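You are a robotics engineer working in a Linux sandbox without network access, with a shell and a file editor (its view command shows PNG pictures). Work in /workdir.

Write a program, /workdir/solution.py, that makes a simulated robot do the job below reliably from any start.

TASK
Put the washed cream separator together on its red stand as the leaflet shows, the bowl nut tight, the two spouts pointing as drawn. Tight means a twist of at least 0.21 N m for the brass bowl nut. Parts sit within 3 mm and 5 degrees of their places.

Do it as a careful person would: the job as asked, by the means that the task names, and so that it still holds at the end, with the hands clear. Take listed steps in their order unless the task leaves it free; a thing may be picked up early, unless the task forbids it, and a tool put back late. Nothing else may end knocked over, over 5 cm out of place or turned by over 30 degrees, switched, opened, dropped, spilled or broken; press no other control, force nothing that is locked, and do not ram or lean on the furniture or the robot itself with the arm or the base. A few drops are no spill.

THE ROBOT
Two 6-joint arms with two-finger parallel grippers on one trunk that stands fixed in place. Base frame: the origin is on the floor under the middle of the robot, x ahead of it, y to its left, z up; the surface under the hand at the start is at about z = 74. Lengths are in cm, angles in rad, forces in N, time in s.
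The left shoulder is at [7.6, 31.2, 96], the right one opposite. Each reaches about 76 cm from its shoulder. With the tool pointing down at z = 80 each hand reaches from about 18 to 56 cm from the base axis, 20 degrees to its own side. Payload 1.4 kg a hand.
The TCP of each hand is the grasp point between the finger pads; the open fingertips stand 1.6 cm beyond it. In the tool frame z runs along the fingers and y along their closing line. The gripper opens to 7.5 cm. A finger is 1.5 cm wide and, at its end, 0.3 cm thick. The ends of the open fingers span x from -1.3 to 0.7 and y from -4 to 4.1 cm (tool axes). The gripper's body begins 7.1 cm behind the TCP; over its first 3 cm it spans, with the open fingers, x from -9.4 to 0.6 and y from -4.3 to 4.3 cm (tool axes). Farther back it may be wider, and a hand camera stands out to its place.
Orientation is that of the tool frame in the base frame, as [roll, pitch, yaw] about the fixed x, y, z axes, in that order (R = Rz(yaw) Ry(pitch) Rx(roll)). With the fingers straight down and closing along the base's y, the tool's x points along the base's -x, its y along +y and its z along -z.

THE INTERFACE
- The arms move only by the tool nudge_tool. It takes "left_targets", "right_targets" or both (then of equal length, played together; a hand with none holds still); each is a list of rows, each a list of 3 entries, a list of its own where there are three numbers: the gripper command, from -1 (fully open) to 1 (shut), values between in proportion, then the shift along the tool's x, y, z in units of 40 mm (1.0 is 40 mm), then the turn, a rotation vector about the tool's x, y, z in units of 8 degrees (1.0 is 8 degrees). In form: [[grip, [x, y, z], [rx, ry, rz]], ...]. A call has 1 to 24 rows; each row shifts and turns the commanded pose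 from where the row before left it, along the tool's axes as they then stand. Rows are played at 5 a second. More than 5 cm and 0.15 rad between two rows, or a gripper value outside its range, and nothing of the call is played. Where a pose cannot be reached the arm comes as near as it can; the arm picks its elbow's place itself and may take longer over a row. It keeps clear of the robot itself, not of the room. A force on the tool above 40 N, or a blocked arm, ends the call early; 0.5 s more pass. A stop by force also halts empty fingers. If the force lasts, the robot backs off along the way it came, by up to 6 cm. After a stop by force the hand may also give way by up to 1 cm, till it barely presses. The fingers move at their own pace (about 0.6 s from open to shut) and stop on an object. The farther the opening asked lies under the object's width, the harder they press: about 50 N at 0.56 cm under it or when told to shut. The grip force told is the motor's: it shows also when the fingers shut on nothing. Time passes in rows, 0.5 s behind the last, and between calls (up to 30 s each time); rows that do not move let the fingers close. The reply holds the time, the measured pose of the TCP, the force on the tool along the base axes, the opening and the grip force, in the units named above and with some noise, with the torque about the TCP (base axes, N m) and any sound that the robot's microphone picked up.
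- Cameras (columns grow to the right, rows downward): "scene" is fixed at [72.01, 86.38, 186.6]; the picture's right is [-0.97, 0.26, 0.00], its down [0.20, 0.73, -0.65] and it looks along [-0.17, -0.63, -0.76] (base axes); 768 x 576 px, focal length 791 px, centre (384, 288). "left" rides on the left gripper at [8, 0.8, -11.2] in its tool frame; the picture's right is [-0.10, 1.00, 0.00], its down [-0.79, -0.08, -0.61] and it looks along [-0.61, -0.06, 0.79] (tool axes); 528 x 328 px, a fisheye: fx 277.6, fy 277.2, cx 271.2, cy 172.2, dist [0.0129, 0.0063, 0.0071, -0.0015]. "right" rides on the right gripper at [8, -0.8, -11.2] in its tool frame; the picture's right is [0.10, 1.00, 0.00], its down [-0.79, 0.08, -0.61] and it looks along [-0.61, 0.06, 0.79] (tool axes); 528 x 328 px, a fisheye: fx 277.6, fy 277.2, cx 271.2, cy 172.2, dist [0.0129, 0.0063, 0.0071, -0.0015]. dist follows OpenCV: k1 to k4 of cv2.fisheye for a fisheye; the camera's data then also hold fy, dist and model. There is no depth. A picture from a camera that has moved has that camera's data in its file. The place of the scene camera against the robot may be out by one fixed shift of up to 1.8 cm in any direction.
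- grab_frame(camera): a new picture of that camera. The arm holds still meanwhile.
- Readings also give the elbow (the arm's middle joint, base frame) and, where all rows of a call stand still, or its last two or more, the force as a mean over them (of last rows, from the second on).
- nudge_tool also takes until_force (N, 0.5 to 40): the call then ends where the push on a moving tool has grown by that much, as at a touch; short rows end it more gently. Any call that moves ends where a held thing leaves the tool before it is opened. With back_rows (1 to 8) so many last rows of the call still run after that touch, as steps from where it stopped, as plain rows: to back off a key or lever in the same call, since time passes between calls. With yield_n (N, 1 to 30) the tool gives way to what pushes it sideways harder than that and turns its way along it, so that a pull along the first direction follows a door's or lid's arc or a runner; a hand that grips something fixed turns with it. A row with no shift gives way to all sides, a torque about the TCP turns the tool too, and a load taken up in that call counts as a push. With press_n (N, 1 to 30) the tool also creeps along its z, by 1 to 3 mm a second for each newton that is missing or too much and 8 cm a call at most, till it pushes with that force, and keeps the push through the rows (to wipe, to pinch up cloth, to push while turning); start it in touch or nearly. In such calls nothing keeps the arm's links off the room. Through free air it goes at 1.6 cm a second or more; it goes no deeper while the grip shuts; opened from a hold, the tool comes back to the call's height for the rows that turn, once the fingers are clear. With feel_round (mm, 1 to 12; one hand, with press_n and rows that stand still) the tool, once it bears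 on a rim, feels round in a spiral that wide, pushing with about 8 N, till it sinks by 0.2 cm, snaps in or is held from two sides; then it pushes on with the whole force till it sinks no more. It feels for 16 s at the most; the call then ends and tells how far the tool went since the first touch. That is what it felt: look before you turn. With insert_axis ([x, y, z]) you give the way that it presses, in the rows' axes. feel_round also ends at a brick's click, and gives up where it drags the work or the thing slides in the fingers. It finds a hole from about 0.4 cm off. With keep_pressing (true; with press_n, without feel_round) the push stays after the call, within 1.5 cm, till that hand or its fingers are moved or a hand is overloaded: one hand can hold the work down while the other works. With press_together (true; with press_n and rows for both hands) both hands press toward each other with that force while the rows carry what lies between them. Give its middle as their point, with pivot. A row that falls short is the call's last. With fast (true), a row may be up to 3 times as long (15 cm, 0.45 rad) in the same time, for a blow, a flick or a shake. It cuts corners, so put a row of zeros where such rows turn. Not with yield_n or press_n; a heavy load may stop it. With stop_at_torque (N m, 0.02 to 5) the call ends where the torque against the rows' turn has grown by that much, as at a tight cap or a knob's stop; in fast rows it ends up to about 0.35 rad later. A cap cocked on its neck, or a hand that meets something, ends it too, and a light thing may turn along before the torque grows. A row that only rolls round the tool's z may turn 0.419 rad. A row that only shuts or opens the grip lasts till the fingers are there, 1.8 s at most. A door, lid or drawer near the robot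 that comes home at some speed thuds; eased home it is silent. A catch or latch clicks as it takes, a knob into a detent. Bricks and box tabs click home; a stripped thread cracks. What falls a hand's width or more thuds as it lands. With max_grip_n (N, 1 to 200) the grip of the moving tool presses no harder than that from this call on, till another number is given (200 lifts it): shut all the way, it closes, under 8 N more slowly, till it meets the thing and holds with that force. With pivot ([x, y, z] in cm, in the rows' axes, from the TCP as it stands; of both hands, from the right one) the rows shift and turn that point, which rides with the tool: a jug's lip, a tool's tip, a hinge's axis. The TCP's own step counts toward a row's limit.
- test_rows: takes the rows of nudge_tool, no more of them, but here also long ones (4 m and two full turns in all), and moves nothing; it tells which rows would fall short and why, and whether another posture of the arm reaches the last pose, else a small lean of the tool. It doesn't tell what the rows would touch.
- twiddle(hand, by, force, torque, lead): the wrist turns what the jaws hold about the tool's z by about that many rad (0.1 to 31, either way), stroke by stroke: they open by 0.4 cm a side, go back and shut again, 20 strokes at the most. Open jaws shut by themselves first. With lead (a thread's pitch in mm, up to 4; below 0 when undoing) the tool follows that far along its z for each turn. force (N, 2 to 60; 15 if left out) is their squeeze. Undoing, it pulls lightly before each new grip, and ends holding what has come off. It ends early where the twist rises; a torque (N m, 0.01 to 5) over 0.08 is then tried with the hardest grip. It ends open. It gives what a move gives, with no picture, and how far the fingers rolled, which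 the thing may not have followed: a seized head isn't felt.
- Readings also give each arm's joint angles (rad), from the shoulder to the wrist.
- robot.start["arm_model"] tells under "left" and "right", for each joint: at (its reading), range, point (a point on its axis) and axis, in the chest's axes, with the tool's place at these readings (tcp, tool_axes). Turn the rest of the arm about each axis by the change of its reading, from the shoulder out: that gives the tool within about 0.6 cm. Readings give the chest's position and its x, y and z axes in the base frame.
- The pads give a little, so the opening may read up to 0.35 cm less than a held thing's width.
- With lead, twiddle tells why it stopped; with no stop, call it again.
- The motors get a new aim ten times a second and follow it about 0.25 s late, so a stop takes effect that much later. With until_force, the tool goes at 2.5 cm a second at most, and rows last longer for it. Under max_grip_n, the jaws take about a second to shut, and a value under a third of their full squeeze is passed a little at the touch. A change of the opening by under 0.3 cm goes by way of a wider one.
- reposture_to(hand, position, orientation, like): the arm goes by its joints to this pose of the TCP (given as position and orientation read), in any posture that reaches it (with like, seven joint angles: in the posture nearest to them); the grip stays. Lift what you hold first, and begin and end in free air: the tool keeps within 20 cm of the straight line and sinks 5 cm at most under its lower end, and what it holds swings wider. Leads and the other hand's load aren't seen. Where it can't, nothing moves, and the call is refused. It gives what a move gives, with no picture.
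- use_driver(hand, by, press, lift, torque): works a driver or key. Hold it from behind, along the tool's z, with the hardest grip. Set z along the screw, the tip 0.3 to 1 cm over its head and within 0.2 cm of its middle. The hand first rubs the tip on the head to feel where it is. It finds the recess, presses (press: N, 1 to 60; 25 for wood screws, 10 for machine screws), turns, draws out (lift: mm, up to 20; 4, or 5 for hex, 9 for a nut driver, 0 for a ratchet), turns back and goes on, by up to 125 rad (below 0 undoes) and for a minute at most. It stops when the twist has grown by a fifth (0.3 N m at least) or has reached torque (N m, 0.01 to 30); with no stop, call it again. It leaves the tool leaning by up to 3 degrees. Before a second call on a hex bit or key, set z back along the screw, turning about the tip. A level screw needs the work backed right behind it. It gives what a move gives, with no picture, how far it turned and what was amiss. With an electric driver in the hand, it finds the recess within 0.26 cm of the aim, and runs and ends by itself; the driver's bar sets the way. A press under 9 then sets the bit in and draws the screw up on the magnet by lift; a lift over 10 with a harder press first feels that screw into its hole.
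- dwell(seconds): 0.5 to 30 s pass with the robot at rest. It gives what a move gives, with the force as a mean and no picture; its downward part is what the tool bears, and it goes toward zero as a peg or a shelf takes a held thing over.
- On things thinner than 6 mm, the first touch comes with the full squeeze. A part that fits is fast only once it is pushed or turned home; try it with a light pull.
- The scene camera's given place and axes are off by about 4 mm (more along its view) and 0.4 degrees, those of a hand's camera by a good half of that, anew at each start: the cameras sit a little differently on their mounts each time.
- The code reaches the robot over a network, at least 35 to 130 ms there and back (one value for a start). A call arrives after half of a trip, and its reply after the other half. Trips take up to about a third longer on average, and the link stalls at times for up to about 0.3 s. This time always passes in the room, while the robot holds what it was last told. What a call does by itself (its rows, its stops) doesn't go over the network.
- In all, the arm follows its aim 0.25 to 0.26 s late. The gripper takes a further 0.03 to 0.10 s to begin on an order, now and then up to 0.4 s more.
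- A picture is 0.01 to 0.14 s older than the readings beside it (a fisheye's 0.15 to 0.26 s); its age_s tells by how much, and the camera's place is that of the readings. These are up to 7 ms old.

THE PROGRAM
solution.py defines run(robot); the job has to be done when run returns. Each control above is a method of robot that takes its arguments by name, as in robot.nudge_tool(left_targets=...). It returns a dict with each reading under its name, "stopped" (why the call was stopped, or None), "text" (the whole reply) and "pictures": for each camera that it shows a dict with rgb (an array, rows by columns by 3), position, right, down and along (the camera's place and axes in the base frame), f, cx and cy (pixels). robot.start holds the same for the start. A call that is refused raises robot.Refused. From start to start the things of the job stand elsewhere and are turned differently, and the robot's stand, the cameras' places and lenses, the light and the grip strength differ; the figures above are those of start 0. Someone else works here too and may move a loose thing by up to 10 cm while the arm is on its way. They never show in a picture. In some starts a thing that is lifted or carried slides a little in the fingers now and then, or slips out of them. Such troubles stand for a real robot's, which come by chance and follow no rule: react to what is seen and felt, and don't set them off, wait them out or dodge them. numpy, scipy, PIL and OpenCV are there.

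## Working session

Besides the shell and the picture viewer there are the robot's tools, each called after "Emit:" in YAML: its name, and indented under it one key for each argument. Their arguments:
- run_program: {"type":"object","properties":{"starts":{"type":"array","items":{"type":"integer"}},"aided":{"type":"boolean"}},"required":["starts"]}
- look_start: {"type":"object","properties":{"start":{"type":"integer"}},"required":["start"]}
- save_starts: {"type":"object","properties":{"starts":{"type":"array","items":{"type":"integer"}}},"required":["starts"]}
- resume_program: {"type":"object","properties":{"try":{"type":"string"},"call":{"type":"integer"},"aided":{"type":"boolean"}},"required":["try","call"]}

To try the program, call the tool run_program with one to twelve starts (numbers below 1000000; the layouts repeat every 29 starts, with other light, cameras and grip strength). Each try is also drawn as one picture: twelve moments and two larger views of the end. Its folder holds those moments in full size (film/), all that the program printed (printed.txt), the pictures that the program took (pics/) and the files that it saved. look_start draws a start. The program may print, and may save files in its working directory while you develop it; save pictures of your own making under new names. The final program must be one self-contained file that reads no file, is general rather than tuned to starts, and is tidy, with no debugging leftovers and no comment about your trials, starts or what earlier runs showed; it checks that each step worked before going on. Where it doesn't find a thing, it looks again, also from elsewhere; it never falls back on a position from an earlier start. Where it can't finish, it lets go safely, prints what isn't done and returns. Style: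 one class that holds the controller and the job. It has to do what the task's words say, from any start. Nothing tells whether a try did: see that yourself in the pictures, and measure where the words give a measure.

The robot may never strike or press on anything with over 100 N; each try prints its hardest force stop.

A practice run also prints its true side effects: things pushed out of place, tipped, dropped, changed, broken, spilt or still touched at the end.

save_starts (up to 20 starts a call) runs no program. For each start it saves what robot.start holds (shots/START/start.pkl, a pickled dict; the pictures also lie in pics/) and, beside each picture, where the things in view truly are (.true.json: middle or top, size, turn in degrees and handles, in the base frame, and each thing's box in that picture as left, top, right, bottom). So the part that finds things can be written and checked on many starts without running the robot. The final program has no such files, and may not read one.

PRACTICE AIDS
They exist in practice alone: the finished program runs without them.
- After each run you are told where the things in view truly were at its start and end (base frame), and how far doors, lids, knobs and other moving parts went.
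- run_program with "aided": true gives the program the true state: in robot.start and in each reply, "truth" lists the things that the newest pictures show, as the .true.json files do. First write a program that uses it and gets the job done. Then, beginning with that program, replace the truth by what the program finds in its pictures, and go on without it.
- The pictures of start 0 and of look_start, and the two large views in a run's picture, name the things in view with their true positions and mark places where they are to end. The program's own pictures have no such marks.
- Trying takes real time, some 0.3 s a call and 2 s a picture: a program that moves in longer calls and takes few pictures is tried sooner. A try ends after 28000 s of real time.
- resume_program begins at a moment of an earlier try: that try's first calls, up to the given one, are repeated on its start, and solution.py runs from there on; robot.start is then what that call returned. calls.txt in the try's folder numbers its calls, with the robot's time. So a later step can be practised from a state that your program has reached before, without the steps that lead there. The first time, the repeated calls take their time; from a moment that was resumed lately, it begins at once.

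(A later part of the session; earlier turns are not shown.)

Emit:
run_program:
  starts: [0,3,6,10,12,13,16,18,20,21,26,28]
  aided: true

```text
start 0: the program ran to its end; ended at 1490 s after 818 calls; force stops 0; side effects: none; picture: runs/027_start0/film.png
truly, at the start (base frame, cm): bowl base middle [60.8, -3.6, 78.4], turned -39.0 degrees; black sealing ring middle [37.8, 6.0, 75.6], turned -128.0 degrees; disc holder middle [23.9, -1.3, 76.3], turned -116.0 degrees; silver disc middle [62.1, 31.7, 77.7], turned -137.0 degrees; silver disc middle [55.9, 26.0, 77.7], turned -137.0 degrees; silver disc middle [43.7, 14.5, 77.7], turned -137.0 degrees; silver disc middle [67.8, 25.6, 77.7], turned -137.0 degrees; silver disc middle [61.7, 19.8, 77.7], turned -137.0 degrees; silver disc middle [55.6, 14.1, 77.7], turned -137.0 degrees; brass disc middle [49.8, 20.2, 78.2], turned -137.0 degrees; bowl hood middle [66.2, -15.8, 77.0], turned -55.0 degrees; white milk spout middle [76.1, 5.9, 77.3], turned 99.0 degrees; yellow cream spout middle [27.4, -15.3, 76.0], turned 51.0 degrees; blue float chamber middle [51.4, -24.9, 75.8], turned 50.0 degrees; orange float middle [34.2, -36.3, 75.0], turned 149.0 degrees; milk tank middle [38.1, -53.7, 78.2], turned -45.0 degrees
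truly, at the end (base frame, cm): bowl base middle [34.9, -17.3, 77.1], turned 90.0 degrees; black sealing ring middle [31.7, -18.3, 77.3], turned 110.0 degrees; bowl hood middle [34.8, -17.2, 77.1], turned -48.0 degrees; white milk spout middle [56.3, -24.3, 78.5], turned -50.0 degrees; yellow cream spout middle [33.5, -24.1, 78.2], turned -129.0 degrees; blue float chamber middle [40.9, -31.6, 75.8], turned 60.0 degrees; orange float middle [40.1, -33.9, 76.7], turned -170.0 degrees; milk tank middle [38.7, -40.7, 80.0], turned -7.0 degrees; black tank stopper middle [53.7, -44.7, 74.9], turned -178.0 degrees; brass bowl nut middle [38.3, -16.2, 76.7], turned -47.0 degrees; green sample flask middle [15.8, -57.2, 74.9], turned -127.0 degrees; blue cold pack middle [15.9, -43.5, 74.8], turned -51.0 degrees; white mailer left lid wing middle [6.8, -64.8, 74.1], turned to 0.0 degrees (shut 90.0, open 0.0); white mailer left back ear middle [0.5, -57.5, 74.1], turned to 0.0 degrees (shut 90.0, open 0.0); white mailer left inner wall middle [0.5, -44.0, 74.1], turned to 0.0 degrees (shut 90.0, open 0.0); white mailer left wall top middle [-2.3, -46.9, 74.1], turned to 0.0 degrees (shut 90.0, open 0.0)
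truly, parts that move: white mailer left lid wing turns from 90 (shut) to 0 (open) degrees: 0 at the start, 0 to 0 on the way, 0 at the end; white mailer left back ear turns from 90 (shut) to 0 (open) degrees: 0 at the start, 0 to 0 on the way, 0 at the end; white mailer lid turns from 90 (shut) to 0 (open) degrees: -0 at the start, -0 to -0 on the way, -0 at the end; white mailer back wall turns from 90 (shut) to 0 (open) degrees: -0 at the start, -0 to -0 on the way, -0 at the end; white mailer tuck flap turns from 90 (shut) to 0 (open) degrees: -0 at the start, -0 to -0 on the way, -0 at the end; white mailer left inner wall turns from 90 (shut) to 0 (open) degrees: 0 at the start, 0 to 0 on the way, 0 at the end; white mailer left wall top turns from 90 (shut) to 0 (open) degrees: 0 at the start, 0 to 0 on the way, 0 at the end
Trying again: the base is not where it was.
Trying again: the left arm stopped on its way.
Trying again: the left arm stopped on its way.
Trying again: the left arm stopped on its way.
Trying again: the left arm stopped on its way.
Trying again: the left arm stopped on its way.
Trying again: the left arm stopped on its way.
Trying again: the fingers missed the white spout.
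Trying again: the white spout is not where it was.
The cream separator is put together.
calls 818 real 2909 cpu 260 MB 336

start 3: the program ran to its end; ended at 1249 s after 713 calls; force stops 0; side effects: none; picture: runs/027_start3/film.png
truly, at the start (base frame, cm): bowl base middle [52.8, 37.3, 78.4], turned -4.0 degrees; black sealing ring middle [34.8, 3.6, 75.6], turned -92.0 degrees; disc holder middle [35.7, -6.1, 76.3], turned -67.0 degrees; silver disc middle [34.5, 39.4, 77.7], turned -88.0 degrees; silver disc middle [34.8, 31.0, 77.7], turned -88.0 degrees; silver disc middle [35.3, 14.2, 77.7], turned -88.0 degrees; silver disc middle [42.9, 39.6, 77.7], turned -88.0 degrees; silver disc middle [43.2, 31.2, 77.7], turned -88.0 degrees; silver disc middle [43.4, 22.8, 77.7], turned -88.0 degrees; brass disc middle [35.0, 22.6, 78.2], turned -88.0 degrees; bowl hood middle [63.8, 12.1, 77.0], turned 92.0 degrees; white milk spout middle [66.0, 34.3, 77.3], turned 84.0 degrees; yellow cream spout middle [44.2, -29.5, 76.0], turned -32.0 degrees; blue float chamber middle [69.8, -5.6, 75.8], turned 5.0 degrees; orange float middle [56.6, -13.4, 75.0], turned -149.0 degrees; milk tank middle [68.0, -28.8, 78.2], turned -79.0 degrees
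truly, at the end (base frame, cm): white milk spout middle [52.9, 5.8, 84.3], turned 93.0 degrees; yellow cream spout middle [53.1, 0.1, 89.0], turned -88.0 degrees; blue float chamber middle [53.1, 2.9, 92.2], turned 48.0 degrees; milk tank middle [53.1, 2.9, 97.6], turned -62.0 degrees; black tank stopper middle [53.4, 2.7, 99.2], turned -96.0 degrees; white mailer left front ear middle [37.0, -65.4, 74.1], turned to -0.0 degrees (shut 90.0, open 0.0); white mailer left inner wall middle [46.5, -55.8, 74.1], turned to 0.0 degrees (shut 90.0, open 0.0); white mailer left wall top middle [46.5, -59.8, 74.1], turned to 0.0 degrees (shut 90.0, open 0.0); white mailer front wall middle [36.8, -77.0, 74.1], turned to -0.0 degrees (shut 90.0, open 0.0); white mailer left outer wall middle [46.5, -63.9, 74.1], turned to -0.0 degrees (shut 90.0, open 0.0); wooden linen tray middle [50.0, 64.0, 75.7], turned -90.0 degrees; peg board middle [39.1, 26.9, 76.5], turned -88.0 degrees
truly, parts that move: white mailer left front ear turns from 90 (shut) to 0 (open) degrees: -0 at the start, -0 to -0 on the way, -0 at the end; white mailer left inner wall turns from 90 (shut) to 0 (open) degrees: 0 at the start, 0 to 0 on the way, 0 at the end; white mailer front wall turns from 90 (shut) to 0 (open) degrees: -0 at the start, -0 to -0 on the way, -0 at the end; white mailer left outer wall turns from 90 (shut) to 0 (open) degrees: -0 at the start, -0 to -0 on the way, -0 at the end; white mailer left wall top turns from 90 (shut) to 0 (open) degrees: 0 at the start, 0 to 0 on the way, 0 at the end; white mailer left back ear turns from 90 (shut) to 0 (open) degrees: 0 at the start, 0 to 0 on the way, 0 at the end; white mailer left lid wing turns from 90 (shut) to 0 (open) degrees: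 0 at the start, 0 to 0 on the way, 0 at the end; white mailer lid turns from 90 (shut) to 0 (open) degrees: -0 at the start, -0 to -0 on the way, -0 at the end
The cream separator is put together.
calls 713 real 2666 cpu 165 MB 347

start 6: the program ran to its end; ended at 1344 s after 751 calls; force stops 3, the hardest at 40 N; side effects: none; picture: runs/027_start6/film.png
truly, at the start (base frame, cm): bowl base middle [62.3, 21.7, 78.4], turned 35.0 degrees; black sealing ring middle [44.6, 10.0, 75.6], turned -116.0 degrees; disc holder middle [59.3, -6.2, 76.3], turned -177.0 degrees; silver disc middle [42.3, 45.6, 77.7], turned -90.0 degrees; silver disc middle [42.3, 37.2, 77.7], turned -90.0 degrees; silver disc middle [42.3, 20.4, 77.7], turned -90.0 degrees; silver disc middle [50.7, 45.6, 77.7], turned -90.0 degrees; silver disc middle [50.7, 37.2, 77.7], turned -90.0 degrees; silver disc middle [50.7, 28.8, 77.7], turned -90.0 degrees; brass disc middle [42.3, 28.8, 78.2], turned -90.0 degrees; bowl hood middle [76.4, 23.5, 77.0], turned 4.0 degrees; white milk spout middle [64.5, 39.2, 77.3], turned -91.0 degrees; yellow cream spout middle [45.3, -31.5, 76.0], turned 110.0 degrees; blue float chamber middle [73.6, 2.4, 75.8], turned -180.0 degrees; orange float middle [42.6, -13.7, 75.0], turned 62.0 degrees; milk tank middle [67.4, -23.3, 78.2], turned -67.0 degrees
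truly, at the end (base frame, cm): bowl base middle [58.1, 8.0, 86.2], turned 14.0 degrees; bowl hood middle [58.0, 8.0, 86.1], turned -34.0 degrees; white milk spout middle [58.0, 10.9, 84.3], turned 91.0 degrees; yellow cream spout middle [58.0, 5.4, 89.0], turned -90.0 degrees; blue float chamber middle [69.9, -3.2, 75.8], turned 172.0 degrees; orange float middle [42.6, -13.7, 75.0], turned 62.0 degrees; milk tank middle [67.4, -23.3, 78.2], turned -67.0 degrees; black tank stopper middle [50.7, 20.4, 80.1], turned -90.0 degrees; brass bowl nut middle [58.1, 8.0, 89.7], turned 78.0 degrees; ring rest middle [44.6, 10.0, 74.7], turned -116.0 degrees; separator leaflet middle [93.7, 7.1, 87.3], turned -90.0 degrees; blue cold pack middle [62.0, -39.5, 74.8], turned -6.0 degrees; peg board middle [46.5, 33.0, 76.5], turned -90.0 degrees
truly, parts that move: white mailer left front ear turns from 90 (shut) to 0 (open) degrees: -0 at the start, -0 to -0 on the way, -0 at the end; white mailer front wall turns from 90 (shut) to 0 (open) degrees: -0 at the start, -0 to -0 on the way, -0 at the end; white mailer left wall top turns from 90 (shut) to 0 (open) degrees: 0 at the start, 0 to 0 on the way, 0 at the end; white mailer left inner wall turns from 90 (shut) to 0 (open) degrees: 0 at the start, 0 to 0 on the way, 0 at the end; white mailer left outer wall turns from 90 (shut) to 0 (open) degrees: -0 at the start, -0 to -0 on the way, -0 at the end; white mailer left back ear turns from 90 (shut) to 0 (open) degrees: 0 at the start, 0 to 0 on the way, 0 at the end
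Left for later: the chamber is not where it was.
Trying again: the nut has slipped out of the fingers.
Trying again: the fingers missed the chamber.
Trying again: the chamber is not where it was.
Trying again: the right arm stopped on its way.
Trying again: the right arm stopped on its way.
Trying again: the right arm stopped on its way.
Trying again: the right arm stopped on its way.
Trying again: the right arm stopped on its way.
Trying again: the right arm stopped on its way.
Trying again: the right arm stopped on its way.
Stopped: the chamber could not be fitted. Not done: chamber, float, tank, plug.
While clearing away: the right arm stopped on its way.
While clearing away: the right arm stopped on its way.
calls 751 real 2836 cpu 206 MB 332

start 10: the program ran to its end; ended at 1265 s after 710 calls; force stops 0; side effects: none; picture: runs/027_start10/film.png
truly, at the start (base frame, cm): bowl base middle [58.2, 27.7, 78.4], turned 12.0 degrees; black sealing ring middle [39.9, 8.1, 75.6], turned -95.0 degrees; disc holder middle [62.9, 5.2, 76.3], turned -164.0 degrees; silver disc middle [40.2, 45.6, 77.7], turned -98.0 degrees; silver disc middle [39.0, 37.3, 77.7], turned -98.0 degrees; silver disc middle [36.7, 20.7, 77.7], turned -98.0 degrees; silver disc middle [48.5, 44.5, 77.7], turned -98.0 degrees; silver disc middle [47.4, 36.2, 77.7], turned -98.0 degrees; silver disc middle [46.2, 27.8, 77.7], turned -98.0 degrees; brass disc middle [37.9, 29.0, 78.2], turned -98.0 degrees; bowl hood middle [68.4, 24.4, 77.0], turned 81.0 degrees; white milk spout middle [64.0, 41.9, 77.3], turned -20.0 degrees; yellow cream spout middle [40.9, -30.8, 76.0], turned 124.0 degrees; blue float chamber middle [58.0, -6.6, 75.8], turned -85.0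 degrees; orange float middle [71.9, 3.7, 75.0], turned 49.0 degrees; milk tank middle [72.0, -28.5, 78.2], turned -1.0 degrees
truly, at the end (base frame, cm): white milk spout middle [53.0, 10.8, 84.3], turned 90.0 degrees; yellow cream spout middle [53.0, 5.1, 89.0], turned -91.0 degrees; blue float chamber middle [53.0, 8.0, 92.2], turned -78.0 degrees; milk tank middle [53.0, 8.1, 97.6], turned 45.0 degrees; black tank stopper middle [53.1, 8.0, 99.1], turned -101.0 degrees; white mailer left front ear middle [37.0, -60.4, 74.1], turned to -0.0 degrees (shut 90.0, open 0.0); white mailer front wall middle [36.9, -72.0, 74.1], turned to -0.0 degrees (shut 90.0, open 0.0); white mailer left wall top middle [46.5, -54.8, 74.1], turned to 0.0 degrees (shut 90.0, open 0.0); white mailer left inner wall middle [46.5, -50.8, 74.1], turned to 0.0 degrees (shut 90.0, open 0.0); white mailer left outer wall middle [46.5, -58.9, 74.1], turned to -0.0 degrees (shut 90.0, open 0.0); peg board middle [42.6, 32.6, 76.5], turned -98.0 degrees; white mailer middle [46.5, -72.0, 74.1], turned -90.0 degrees; white mailer right front ear middle [37.0, -83.7, 74.1], turned to -0.0 degrees (shut 90.0, open 0.0); wooden linen tray middle [50.0, 69.0, 75.7], turned -90.0 degrees
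truly, parts that move: white mailer left front ear turns from 90 (shut) to 0 (open) degrees: -0 at the start, -0 to -0 on the way, -0 at the end; white mailer front wall turns from 90 (shut) to 0 (open) degrees: -0 at the start, -0 to -0 on the way, -0 at the end; white mailer left wall top turns from 90 (shut) to 0 (open) degrees: 0 at the start, 0 to 0 on the way, 0 at the end; white mailer left inner wall turns from 90 (shut) to 0 (open) degrees: 0 at the start, 0 to 0 on the way, 0 at the end; white mailer left outer wall turns from 90 (shut) to 0 (open) degrees: -0 at the start, -0 to -0 on the way, -0 at the end; white mailer left back ear turns from 90 (shut) to 0 (open) degrees: 0 at the start, 0 to 0 on the way, 0 at the end; white mailer left lid wing turns from 90 (shut) to 0 (open) degrees: 0 at the start, 0 to 0 on the way, 0 at the end; white mailer right front ear turns from 90 (shut) to 0 (open) degrees: -0 at the start, -0 to -0 on the way, -0 at the end
The cream separator is put together.
calls 710 real 2539 cpu 174 MB 355

start 12: the program ran to its end; ended at 1693 s after 988 calls; force stops 0; side effects: none; picture: runs/027_start12/film.png
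truly, at the start (base frame, cm): bowl base middle [62.4, 24.4, 78.4], turned 68.0 degrees; black sealing ring middle [43.7, 10.0, 75.6], turned -81.0 degrees; disc holder middle [40.2, -7.8, 76.3], turned -114.0 degrees; silver disc middle [43.3, 45.6, 77.7], turned -92.0 degrees; silver disc middle [42.9, 37.2, 77.7], turned -92.0 degrees; silver disc middle [42.3, 20.4, 77.7], turned -92.0 degrees; silver disc middle [51.7, 45.3, 77.7], turned -92.0 degrees; silver disc middle [51.3, 36.9, 77.7], turned -92.0 degrees; silver disc middle [51.0, 28.5, 77.7], turned -92.0 degrees; brass disc middle [42.6, 28.8, 78.2], turned -92.0 degrees; bowl hood middle [73.4, 17.6, 77.0], turned 158.0 degrees; white milk spout middle [79.7, 37.9, 77.3], turned -146.0 degrees; yellow cream spout middle [44.9, -26.1, 76.0], turned 51.0 degrees; blue float chamber middle [65.6, -7.4, 75.8], turned 121.0 degrees; orange float middle [51.8, -5.7, 75.0], turned -59.0 degrees; milk tank middle [71.5, -25.5, 78.2], turned -90.0 degrees
truly, at the end (base frame, cm): white milk spout middle [57.9, 10.7, 84.3], turned 93.0 degrees; yellow cream spout middle [56.0, 10.0, 89.0], turned 134.0 degrees; blue float chamber middle [57.9, 8.1, 92.2], turned 144.0 degrees; milk tank middle [57.9, 8.2, 97.6], turned -26.0 degrees; black tank stopper middle [56.8, 9.0, 96.9], turned -141.0 degrees; white mailer left front ear middle [42.0, -60.4, 74.1], turned to -0.0 degrees (shut 90.0, open 0.0); white mailer front wall middle [41.9, -72.0, 74.1], turned to -0.0 degrees (shut 90.0, open 0.0); white mailer left wall top middle [51.5, -54.8, 74.1], turned to 0.0 degrees (shut 90.0, open 0.0); white mailer left inner wall middle [51.5, -50.8, 74.1], turned to 0.0 degrees (shut 90.0, open 0.0); white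 mailer left outer wall middle [51.5, -58.9, 74.1], turned to -0.0 degrees (shut 90.0, open 0.0); peg board middle [47.0, 32.9, 76.5], turned -92.0 degrees
truly, parts that move: white mailer left front ear turns from 90 (shut) to 0 (open) degrees: -0 at the start, -0 to -0 on the way, -0 at the end; white mailer front wall turns from 90 (shut) to 0 (open) degrees: -0 at the start, -0 to -0 on the way, -0 at the end; white mailer left wall top turns from 90 (shut) to 0 (open) degrees: 0 at the start, 0 to 0 on the way, 0 at the end; white mailer left inner wall turns from 90 (shut) to 0 (open) degrees: 0 at the start, 0 to 0 on the way, 0 at the end; white mailer left outer wall turns from 90 (shut) to 0 (open) degrees: -0 at the start, -0 to -0 on the way, -0 at the end; white mailer left back ear turns from 90 (shut) to 0 (open) degrees: 0 at the start, 0 to 0 on the way, 0 at the end; white mailer left lid wing turns from 90 (shut) to 0 (open) degrees: 0 at the start, 0 to 0 on the way, 0 at the end
Trying again: the base is not where it was.
Trying again: the ring has slipped out of the fingers.
Trying again: the ring has slipped out of the fingers.
Trying again: the white spout is not where it was.
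The cream separator is put together.
calls 988 real 3375 cpu 203 MB 349

start 13: the program ran to its end; ended at 1428 s after 774 calls; force stops 0; side effects: none; picture: runs/027_start13/film.png
truly, at the start (base frame, cm): bowl base middle [73.7, 12.0, 78.4], turned -5.0 degrees; black sealing ring middle [43.9, 8.6, 75.6], turned -90.0 degrees; disc holder middle [39.6, -0.8, 76.3], turned -168.0 degrees; silver disc middle [40.9, 44.3, 77.7], turned -83.0 degrees; silver disc middle [42.0, 36.0, 77.7], turned -83.0 degrees; silver disc middle [44.1, 19.3, 77.7], turned -83.0 degrees; silver disc middle [49.2, 45.3, 77.7], turned -83.0 degrees; silver disc middle [50.3, 37.0, 77.7], turned -83.0 degrees; silver disc middle [51.4, 28.7, 77.7], turned -83.0 degrees; brass disc middle [43.0, 27.6, 78.2], turned -83.0 degrees; bowl hood middle [63.5, 21.1, 77.0], turned 167.0 degrees; white milk spout middle [67.7, 40.3, 77.3], turned 129.0 degrees; yellow cream spout middle [43.9, -21.6, 76.0], turned 84.0 degrees; blue float chamber middle [66.0, -9.5, 75.8], turned -90.0 degrees; orange float middle [72.0, 2.0, 75.0], turned 122.0 degrees; milk tank middle [71.5, -25.5, 78.2], turned -90.0 degrees
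truly, at the end (base frame, cm): bowl base middle [58.0, 8.0, 86.2], turned 34.0 degrees; black sealing ring middle [58.2, 8.6, 83.1], turned -15.0 degrees; bowl hood middle [57.9, 7.9, 86.4], turned 149.0 degrees; white milk spout middle [67.7, 40.3, 77.3], turned 129.0 degrees; yellow cream spout middle [43.9, -21.6, 76.0], turned 84.0 degrees; blue float chamber middle [66.0, -9.5, 75.8], turned -90.0 degrees; orange float middle [72.0, 2.0, 75.0], turned 122.0 degrees; milk tank middle [71.5, -25.5, 78.2], turned -90.0 degrees; black tank stopper middle [52.4, 20.3, 80.1], turned -83.0 degrees; brass bowl nut middle [58.0, 8.0, 90.1], turned 57.0 degrees; white mailer left front ear middle [42.0, -60.4, 74.1], turned to -0.0 degrees (shut 90.0, open 0.0); white mailer front wall middle [41.9, -72.0, 74.1], turned to -0.0 degrees (shut 90.0, open 0.0); white mailer left wall top middle [51.5, -54.8, 74.1], turned to 0.0 degrees (shut 90.0, open 0.0); white mailer left inner wall middle [51.5, -50.8, 74.1], turned to 0.0 degrees (shut 90.0, open 0.0); white mailer left outer wall middle [51.5, -58.9, 74.1], turned to -0.0 degrees (shut 90.0, open 0.0); peg board middle [46.7, 32.3, 76.5], turned -83.0 degrees
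truly, parts that move: white mailer left front ear turns from 90 (shut) to 0 (open) degrees: -0 at the start, -0 to -0 on the way, -0 at the end; white mailer front wall turns from 90 (shut) to 0 (open) degrees: -0 at the start, -0 to -0 on the way, -0 at the end; white mailer left wall top turns from 90 (shut) to 0 (open) degrees: 0 at the start, 0 to 0 on the way, 0 at the end; white mailer left inner wall turns from 90 (shut) to 0 (open) degrees: 0 at the start, 0 to 0 on the way, 0 at the end; white mailer left outer wall turns from 90 (shut) to 0 (open) degrees: -0 at the start, -0 to -0 on the way, -0 at the end
Stopped: the bowl nut could not be tightened. Not done: nut, white spout, yellow spout, chamber, float, tank, plug.
calls 774 real 3002 cpu 144 MB 299

start 16: the program ran to its end; ended at 1435 s after 810 calls; force stops 0; side effects: none; picture: runs/027_start16/film.png
truly, at the start (base frame, cm): bowl base middle [56.3, 10.2, 78.4], turned 5.0 degrees; black sealing ring middle [39.0, -3.2, 75.6], turned -90.0 degrees; disc holder middle [42.6, -12.6, 76.3], turned 39.0 degrees; silver disc middle [38.3, 34.6, 77.7], turned -88.0 degrees; silver disc middle [38.5, 26.2, 77.7], turned -88.0 degrees; silver disc middle [39.0, 9.4, 77.7], turned -88.0 degrees; silver disc middle [46.7, 34.9, 77.7], turned -88.0 degrees; silver disc middle [46.9, 26.5, 77.7], turned -88.0 degrees; silver disc middle [47.2, 18.1, 77.7], turned -88.0 degrees; brass disc middle [38.8, 17.8, 78.2], turned -88.0 degrees; bowl hood middle [70.3, 10.4, 77.0], turned -29.0 degrees; white milk spout middle [65.0, 29.3, 77.3], turned -38.0 degrees; yellow cream spout middle [38.1, -36.0, 76.0], turned 3.0 degrees; blue float chamber middle [68.8, -17.2,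 75.8], turned 114.0 degrees; orange float middle [66.1, -0.9, 75.0], turned -90.0 degrees; milk tank middle [73.7, -41.8, 78.2], turned 97.0 degrees
truly, at the end (base frame, cm): white milk spout middle [52.7, 0.9, 84.3], turned 95.0 degrees; yellow cream spout middle [53.0, -4.7, 89.0], turned -87.0 degrees; blue float chamber middle [53.0, -1.8, 92.2], turned 124.0 degrees; milk tank middle [53.0, -1.8, 97.6], turned 167.0 degrees; black tank stopper middle [53.0, -1.8, 99.1], turned -94.0 degrees; white mailer left front ear middle [37.0, -70.4, 74.1], turned to -0.0 degrees (shut 90.0, open 0.0); white mailer left inner wall middle [46.5, -60.8, 74.1], turned to 0.0 degrees (shut 90.0, open 0.0); wooden linen tray middle [50.0, 59.0, 75.7], turned -90.0 degrees; white mailer left wall top middle [46.5, -64.8, 74.1], turned to 0.0 degrees (shut 90.0, open 0.0); white mailer left outer wall middle [46.5, -68.9, 74.1], turned to -0.0 degrees (shut 90.0, open 0.0); white mailer front wall middle [36.8, -82.0, 74.1], turned to -0.0 degrees (shut 90.0, open 0.0)
truly, parts that move: white mailer left lid wing turns from 90 (shut) to 0 (open) degrees: 0 at the start, 0 to 0 on the way, 0 at the end; white mailer left inner wall turns from 90 (shut) to 0 (open) degrees: 0 at the start, 0 to 0 on the way, 0 at the end; white mailer left back ear turns from 90 (shut) to 0 (open) degrees: 0 at the start, 0 to 0 on the way, 0 at the end; white mailer left wall top turns from 90 (shut) to 0 (open) degrees: 0 at the start, 0 to 0 on the way, 0 at the end; white mailer left outer wall turns from 90 (shut) to 0 (open) degrees: -0 at the start, -0 to -0 on the way, -0 at the end; white mailer lid turns from 90 (shut) to 0 (open) degrees: -0 at the start, -0 to -0 on the way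, -0 at the end; white mailer left front ear turns from 90 (shut) to 0 (open) degrees: -0 at the start, -0 to -0 on the way, -0 at the end; white mailer front wall turns from 90 (shut) to 0 (open) degrees: -0 at the start, -0 to -0 on the way, -0 at the end
Trying again: the holder is not where it was.
The cream separator is put together.
calls 810 real 2785 cpu 213 MB 341

start 18: the program ran to its end; ended at 1145 s after 620 calls; force stops 0; side effects: none; picture: runs/027_start18/film.png
truly, at the start (base frame, cm): bowl base middle [57.7, -36.1, 78.4], turned -136.0 degrees; black sealing ring middle [33.3, -29.5, 75.6], turned -128.0 degrees; disc holder middle [54.8, -46.9, 76.3], turned 150.0 degrees; silver disc middle [56.3, 0.1, 77.7], turned -131.0 degrees; silver disc middle [50.8, -6.2, 77.7], turned -131.0 degrees; silver disc middle [39.8, -18.9, 77.7], turned -131.0 degrees; silver disc middle [62.6, -5.4, 77.7], turned -131.0 degrees; silver disc middle [57.1, -11.7, 77.7], turned -131.0 degrees; silver disc middle [51.6, -18.1, 77.7], turned -131.0 degrees; brass disc middle [45.3, -12.6, 78.2], turned -131.0 degrees; bowl hood middle [66.9, -41.1, 77.0], turned -59.0 degrees; white milk spout middle [78.9, -34.4, 77.3], turned 138.0 degrees; yellow cream spout middle [18.1, -49.7, 76.0], turned -52.0 degrees; blue float chamber middle [42.7, -60.3, 75.8], turned -77.0 degrees; orange float middle [27.2, -39.4, 75.0], turned -66.0 degrees; milk tank middle [29.0, -72.1, 78.2], turned -135.0 degrees
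truly, at the end (base frame, cm): bowl base middle [43.2, -38.9, 86.2], turned -150.0 degrees; black sealing ring middle [43.2, -39.0, 82.8], turned -100.0 degrees; bowl hood middle [43.1, -39.0, 86.1], turned -70.0 degrees; white milk spout middle [45.0, -36.9, 84.3], turned 48.0 degrees; yellow cream spout middle [41.2, -40.9, 89.0], turned -134.0 degrees; blue float chamber middle [43.2, -38.8, 92.2], turned -72.0 degrees; orange float middle [43.3, -38.8, 92.4], turned -11.0 degrees; milk tank middle [43.1, -38.8, 97.6], turned -91.0 degrees; black tank stopper middle [43.1, -38.8, 99.1], turned -146.0 degrees; brass bowl nut middle [43.2, -38.9, 89.7], turned 19.0 degrees; blue cold pack middle [12.4, -75.3, 74.8], turned -51.0 degrees; ring rest middle [33.3, -29.5, 74.7], turned -128.0 degrees; white mailer left inner wall middle [-3.0, -75.9, 74.1], turned to 0.0 degrees (shut 90.0, open 0.0); white mailer left wall top middle [-5.9, -78.7, 74.1], turned to 0.0 degrees (shut 90.0, open 0.0); green sample flask middle [12.2, -89.0, 74.9], turned -127.0 degrees
truly, parts that move: white mailer left back ear turns from 90 (shut) to 0 (open) degrees: 0 at the start, 0 to 0 on the way, 0 at the end; white mailer left lid wing turns from 90 (shut) to 0 (open) degrees: 0 at the start, 0 to 0 on the way, 0 at the end; white mailer lid turns from 90 (shut) to 0 (open) degrees: -0 at the start, -0 to -0 on the way, -0 at the end; white mailer back wall turns from 90 (shut) to 0 (open) degrees: -0 at the start, -0 to -0 on the way, -0 at the end; white mailer left inner wall turns from 90 (shut) to 0 (open) degrees: 0 at the start, 0 to 0 on the way, 0 at the end; white mailer left wall top turns from 90 (shut) to 0 (open) degrees: 0 at the start, 0 to 0 on the way, 0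 at the end
The cream separator is put together.
calls 620 real 2461 cpu 168 MB 328

start 20: the program ran to its end; ended at 1408 s after 746 calls; force stops 0; side effects: none; picture: runs/027_start20/film.png
truly, at the start (base frame, cm): bowl base middle [52.8, 16.1, 78.4], turned -102.0 degrees; black sealing ring middle [30.7, -1.0, 75.6], turned -98.0 degrees; disc holder middle [45.4, -17.7, 76.3], turned -9.0 degrees; silver disc middle [32.7, 41.0, 77.7], turned -90.0 degrees; silver disc middle [32.7, 32.6, 77.7], turned -90.0 degrees; silver disc middle [32.8, 15.8, 77.7], turned -90.0 degrees; silver disc middle [41.1, 41.0, 77.7], turned -90.0 degrees; silver disc middle [41.1, 32.6, 77.7], turned -90.0 degrees; silver disc middle [41.1, 24.2, 77.7], turned -90.0 degrees; brass disc middle [32.7, 24.2, 78.2], turned -90.0 degrees; bowl hood middle [65.0, 9.7, 77.0], turned 56.0 degrees; white milk spout middle [57.7, 31.0, 77.3], turned 83.0 degrees; yellow cream spout middle [35.0, -38.3, 76.0], turned 116.0 degrees; blue float chamber middle [61.4, -11.2, 75.8], turned 162.0 degrees; orange float middle [58.0, 0.6, 75.0], turned 84.0 degrees; milk tank middle [77.8, -32.7, 78.2], turned -44.0 degrees
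truly, at the end (base frame, cm): white milk spout middle [47.9, 5.9, 84.3], turned 90.0 degrees; yellow cream spout middle [48.0, 0.2, 89.0], turned -90.0 degrees; blue float chamber middle [48.1, 3.2, 92.2], turned -177.0 degrees; milk tank middle [48.2, 3.2, 97.6], turned 28.0 degrees; black tank stopper middle [48.2, 3.1, 99.1], turned -105.0 degrees; white mailer left front ear middle [32.0, -65.4, 74.1], turned to -0.0 degrees (shut 90.0, open 0.0); white mailer left inner wall middle [41.5, -55.8, 74.1], turned to 0.0 degrees (shut 90.0, open 0.0); white mailer left wall top middle [41.5, -59.8, 74.1], turned to 0.0 degrees (shut 90.0, open 0.0); white mailer left outer wall middle [41.5, -63.9, 74.1], turned to -0.0 degrees (shut 90.0, open 0.0); white mailer front wall middle [31.8, -77.0, 74.1], turned to -0.0 degrees (shut 90.0, open 0.0); wooden linen tray middle [45.0, 64.0, 75.7], turned -90.0 degrees; peg board middle [36.9, 28.4, 76.5], turned -90.0 degrees; white mailer middle [41.5, -77.0, 74.1], turned -90.0 degrees; blue cold pack middle [52.0, -44.5, 74.8], turned -6.0 degrees; white mailer left back ear middle [51.0, -65.4, 74.1], turned to 0.0 degrees (shut 90.0, open 0.0)
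truly, parts that move: white mailer left front ear turns from 90 (shut) to 0 (open) degrees: -0 at the start, -0 to -0 on the way, -0 at the end; white mailer left inner wall turns from 90 (shut) to 0 (open) degrees: 0 at the start, 0 to 0 on the way, 0 at the end; white mailer left wall top turns from 90 (shut) to 0 (open) degrees: 0 at the start, 0 to 0 on the way, 0 at the end; white mailer left outer wall turns from 90 (shut) to 0 (open) degrees: -0 at the start, -0 to -0 on the way, -0 at the end; white mailer front wall turns from 90 (shut) to 0 (open) degrees: -0 at the start, -0 to -0 on the way, -0 at the end; white mailer left back ear turns from 90 (shut) to 0 (open) degrees: 0 at the start, 0 to 0 on the way, 0 at the end; white mailer left lid wing turns from 90 (shut) to 0 (open) degrees: 0 at the start, 0 to 0 on the way, 0 at the end; white mailer tuck flap turns from 90 (shut) to 0 (open) degrees: -0 at the start, -0 to -0 on the way, -0 at the end
Trying again: the holder has slipped out of the fingers.
Trying again: the silver disc has slipped out of the fingers.
The cream separator is put together.
calls 746 real 2812 cpu 174 MB 308

start 21: the program ran to its end; ended at 543 s after 288 calls; force stops 0; side effects: none; picture: runs/027_start21/film.png
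truly, at the start (base frame, cm): bowl base middle [68.5, 25.0, 78.4], turned -81.0 degrees; black sealing ring middle [37.0, 6.6, 75.6], turned -69.0 degrees; disc holder middle [34.7, -8.0, 76.3], turned -129.0 degrees; silver disc middle [34.7, 45.7, 77.7], turned -88.0 degrees; silver disc middle [35.0, 37.3, 77.7], turned -88.0 degrees; silver disc middle [35.7, 20.5, 77.7], turned -88.0 degrees; silver disc middle [43.1, 46.1, 77.7], turned -88.0 degrees; silver disc middle [43.4, 37.7, 77.7], turned -88.0 degrees; silver disc middle [43.8, 29.3, 77.7], turned -88.0 degrees; brass disc middle [35.4, 28.9, 78.2], turned -88.0 degrees; bowl hood middle [70.0, 4.6, 77.0], turned -75.0 degrees; white milk spout middle [60.1, 41.8, 77.3], turned -152.0 degrees; yellow cream spout middle [40.4, -34.2, 76.0], turned -90.0 degrees; blue float chamber middle [65.1, -8.5, 75.8], turned 0.0 degrees; orange float middle [59.4, 19.4, 75.0], turned 165.0 degrees; milk tank middle [58.8, -24.8, 78.2], turned -93.0 degrees
truly, at the end (base frame, cm): bowl base middle [53.0, 7.9, 86.2], turned -94.0 degrees; black sealing ring middle [53.1, 7.9, 82.8], turned -77.0 degrees; disc holder middle [53.0, 7.9, 85.3], turned -101.0 degrees; silver disc middle [53.0, 7.9, 85.1], turned -140.0 degrees; silver disc middle [53.0, 8.0, 84.3], turned -140.0 degrees; silver disc middle [53.1, 7.9, 84.7], turned -90.0 degrees; silver disc middle [43.1, 46.1, 77.7], turned -88.0 degrees; silver disc middle [43.4, 37.7, 77.7], turned -88.0 degrees; silver disc middle [43.8, 29.3, 77.7], turned -88.0 degrees; brass disc middle [35.4, 28.9, 78.2], turned -88.0 degrees; bowl hood middle [70.0, 4.6, 77.0], turned -75.0 degrees; white milk spout middle [60.1, 41.8, 77.3], turned -152.0 degrees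; yellow cream spout middle [40.4, -34.2, 76.0], turned -90.0 degrees; blue float chamber middle [65.1, -8.5, 75.8], turned 0.0 degrees; orange float middle [59.4, 19.4, 75.0], turned 165.0 degrees; milk tank middle [58.8, -24.8, 78.2], turned -93.0 degrees
Trying again: the fingers missed the silver disc.
Trying again: the fingers missed the silver disc.
Trying again: the fingers missed the silver disc.
Trying again: the fingers missed the silver disc.
Trying again: the fingers missed the silver disc.
Trying again: the fingers missed the silver disc.
Trying again: the fingers missed the silver disc.
Trying again: the fingers missed the silver disc.
Stopped: the silver disc could not be fitted. Not done: silver disc, silver disc, silver disc, silver disc, brass disc, hood, nut, white spout, yellow spout, chamber, float, tank, plug.
calls 288 real 860 cpu 101 MB 331

start 26: the program ran to its end; ended at 593 s after 252 calls; force stops 0; side effects: none; picture: runs/027_start26/film.png
truly, at the start (base frame, cm): bowl base middle [51.7, -46.8, 78.4], turned -5.0 degrees; black sealing ring middle [27.1, -22.3, 75.6], turned -131.0 degrees; disc holder middle [20.4, -28.3, 76.3], turned -143.0 degrees; silver disc middle [53.6, 3.0, 77.7], turned -134.0 degrees; silver disc middle [47.8, -3.1, 77.7], turned -134.0 degrees; silver disc middle [36.2, -15.2, 77.7], turned -134.0 degrees; silver disc middle [59.7, -2.8, 77.7], turned -134.0 degrees; silver disc middle [53.9, -8.9, 77.7], turned -134.0 degrees; silver disc middle [48.1, -14.9, 77.7], turned -134.0 degrees; brass disc middle [42.0, -9.1, 78.2], turned -134.0 degrees; bowl hood middle [60.3, -38.4, 77.0], turned -134.0 degrees; white milk spout middle [65.4, -20.6, 77.3], turned -20.0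 degrees; yellow cream spout middle [16.4, -48.0, 76.0], turned -172.0 degrees; blue float chamber middle [37.6, -55.4, 75.8], turned -21.0 degrees; orange float middle [26.0, -36.2, 75.0], turned -38.0 degrees; milk tank middle [28.4, -73.7, 78.2], turned -134.0 degrees
truly, at the end (base frame, cm): bowl base middle [39.7, -35.4, 86.2], turned 1.0 degrees; black sealing ring middle [39.8, -35.4, 82.8], turned 136.0 degrees; disc holder middle [20.4, -28.3, 76.3], turned -143.0 degrees; silver disc middle [53.6, 3.0, 77.7], turned -134.0 degrees; silver disc middle [47.8, -3.1, 77.7], turned -134.0 degrees; silver disc middle [36.2, -15.2, 77.7], turned -134.0 degrees; silver disc middle [59.7, -2.8, 77.7], turned -134.0 degrees; silver disc middle [53.9, -8.9, 77.7], turned -134.0 degrees; silver disc middle [48.1, -14.9, 77.7], turned -134.0 degrees; brass disc middle [42.0, -9.1, 78.2], turned -134.0 degrees; bowl hood middle [60.3, -38.4, 77.0], turned -134.0 degrees; white milk spout middle [65.4, -20.6, 77.3], turned -20.0 degrees; yellow cream spout middle [16.4, -48.0, 76.0], turned -172.0 degrees; blue float chamber middle [37.6, -55.4, 75.8], turned -21.0 degrees; orange float middle [26.0, -36.2, 75.0], turned -38.0 degrees; milk tank middle [28.4, -73.7, 78.2], turned -134.0 degrees
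Trying again: the holder is not where it was.
Trying again: the holder is not where it was.
Trying again: the holder is not where it was.
Trying again: the holder is not where it was.
Trying again: the holder is not where it was.
Trying again: the holder is not where it was.
Trying again: the holder is not where it was.
Trying again: the holder is not where it was.
Trying again: the holder is not where it was.
Stopped: the holder could not be fitted. Not done: holder, silver disc, silver disc, silver disc, silver disc, silver disc, silver disc, brass disc, hood, nut, white spout, yellow spout, chamber, float, tank, plug.
calls 252 real 1018 cpu 208 MB 282

start 28: the program ran to its end; ended at 1395 s after 807 calls; force stops 0; side effects: none; picture: runs/027_start28/film.png
truly, at the start (base frame, cm): bowl base middle [69.0, 13.8, 78.4], turned -60.0 degrees; black sealing ring middle [41.6, 3.3, 75.6], turned -96.0 degrees; disc holder middle [38.3, -6.5, 76.3], turned 71.0 degrees; silver disc middle [41.5, 39.2, 77.7], turned -89.0 degrees; silver disc middle [41.7, 30.8, 77.7], turned -89.0 degrees; silver disc middle [42.1, 14.0, 77.7], turned -89.0 degrees; silver disc middle [49.9, 39.4, 77.7], turned -89.0 degrees; silver disc middle [50.1, 31.0, 77.7], turned -89.0 degrees; silver disc middle [50.3, 22.6, 77.7], turned -89.0 degrees; brass disc middle [41.9, 22.4, 78.2], turned -89.0 degrees; bowl hood middle [70.4, 0.2, 77.0], turned 8.0 degrees; white milk spout middle [72.6, 32.9, 77.3], turned -116.0 degrees; yellow cream spout middle [49.8, -26.0, 76.0], turned -172.0 degrees; blue float chamber middle [70.8, -12.9, 75.8], turned -65.0 degrees; orange float middle [52.6, -9.7, 75.0], turned 138.0 degrees; milk tank middle [80.4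, -36.3, 78.2], turned 48.0 degrees
truly, at the end (base frame, cm): white milk spout middle [58.0, 6.0, 84.3], turned 90.0 degrees; yellow cream spout middle [58.2, 0.4, 89.0], turned -87.0 degrees; blue float chamber middle [58.0, 3.3, 92.2], turned -29.0 degrees; milk tank middle [57.9, 3.5, 97.6], turned 119.0 degrees; black tank stopper middle [57.6, 3.6, 99.2], turned -97.0 degrees; white mailer left front ear middle [42.0, -65.4, 74.1], turned to -0.0 degrees (shut 90.0, open 0.0); white mailer front wall middle [41.8, -77.0, 74.1], turned to -0.0 degrees (shut 90.0, open 0.0); white mailer left inner wall middle [51.5, -55.8, 74.1], turned to 0.0 degrees (shut 90.0, open 0.0); white mailer left wall top middle [51.5, -59.8, 74.1], turned to 0.0 degrees (shut 90.0, open 0.0); white mailer left outer wall middle [51.5, -63.9, 74.1], turned to -0.0 degrees (shut 90.0, open 0.0)
truly, parts that move: white mailer left front ear turns from 90 (shut) to 0 (open) degrees: -0 at the start, -0 to -0 on the way, -0 at the end; white mailer left inner wall turns from 90 (shut) to 0 (open) degrees: 0 at the start, 0 to 0 on the way, 0 at the end; white mailer front wall turns from 90 (shut) to 0 (open) degrees: -0 at the start, -0 to -0 on the way, -0 at the end; white mailer left outer wall turns from 90 (shut) to 0 (open) degrees: -0 at the start, -0 to -0 on the way, -0 at the end; white mailer left wall top turns from 90 (shut) to 0 (open) degrees: 0 at the start, 0 to 0 on the way, 0 at the end; white mailer left lid wing turns from 90 (shut) to 0 (open) degrees: 0 at the start, 0 to 0 on the way, 0 at the end; white mailer left back ear turns from 90 (shut) to 0 (open) degrees: 0 at the start, 0 to 0 on the way, 0 at the end; white mailer tuck flap turns from 90 (shut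) to 0 (open) degrees: -0 at the start, -0 to -0 on the way, -0 at the end
Trying again: the nut is not where it was.
Trying again: the fingers missed the tank.
The cream separator is put together.
calls 807 real 2977 cpu 191 MB 362
```

```bash
cd /workdir; ls; wc -l src/*.py; ls runs | tail -15; ls dev
```

```text
dev
leaf.py
pics
runs
shots
solution.py
src
start0
tab.py
v
   260 src/a_geom.py
   373 src/b_vision.py
   477 src/c_filter.py
   128 src/d_find.py
   202 src/e_plan.py
    99 src/f_motion.py
   381 src/g_job.py
  1920 total
026_start28
026_start3
026_start6
027_start0
027_start10
027_start12
027_start13
027_start16
027_start18
027_start20
027_start21
027_start26
027_start28
027_start3
027_start6
V1.pkl
V2.pkl
V3.pkl
V4.pkl
a1.py
a2.py
a3.py
bench.py
bundle.py
bundle2.py
cal.py
cal2.py
dv.py
e1.py
e2.py
e3.py
e4.py
ed.py
exp.py
j1.py
j2.py
j3.py
j4.py
j5.py
k1.py
k2.py
k3.py
k4.py
k5.py
kin.py
lib.py
lint.py
mk.py
models0.py
mont.py
nut.py
ov.py
ovc.py
p0.py
p1.py
prof.py
prof2.py
q.py
rg.py
s1.py
s10.py
s2.py
s3.py
s4.py
s5.py
s6.py
s7.py
s8.py
s9.py
t1.py
t2.py
t3.py
t4.py
t5.py
t6.py
t7.py
t8.py
t9.py
tm.py
tr.py
u1.pkl
u1.py
u2.pkl
u2.py
u3.py
u4.py
u5.py
u6.py
u7.py
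u8.py
u9.py
vis.py
w1.py
w2.py
w3.py
w4.py
w5.py
w6.py
w7.py
w8.py
w9.py
x1.py
x2.py
xbase.py
```

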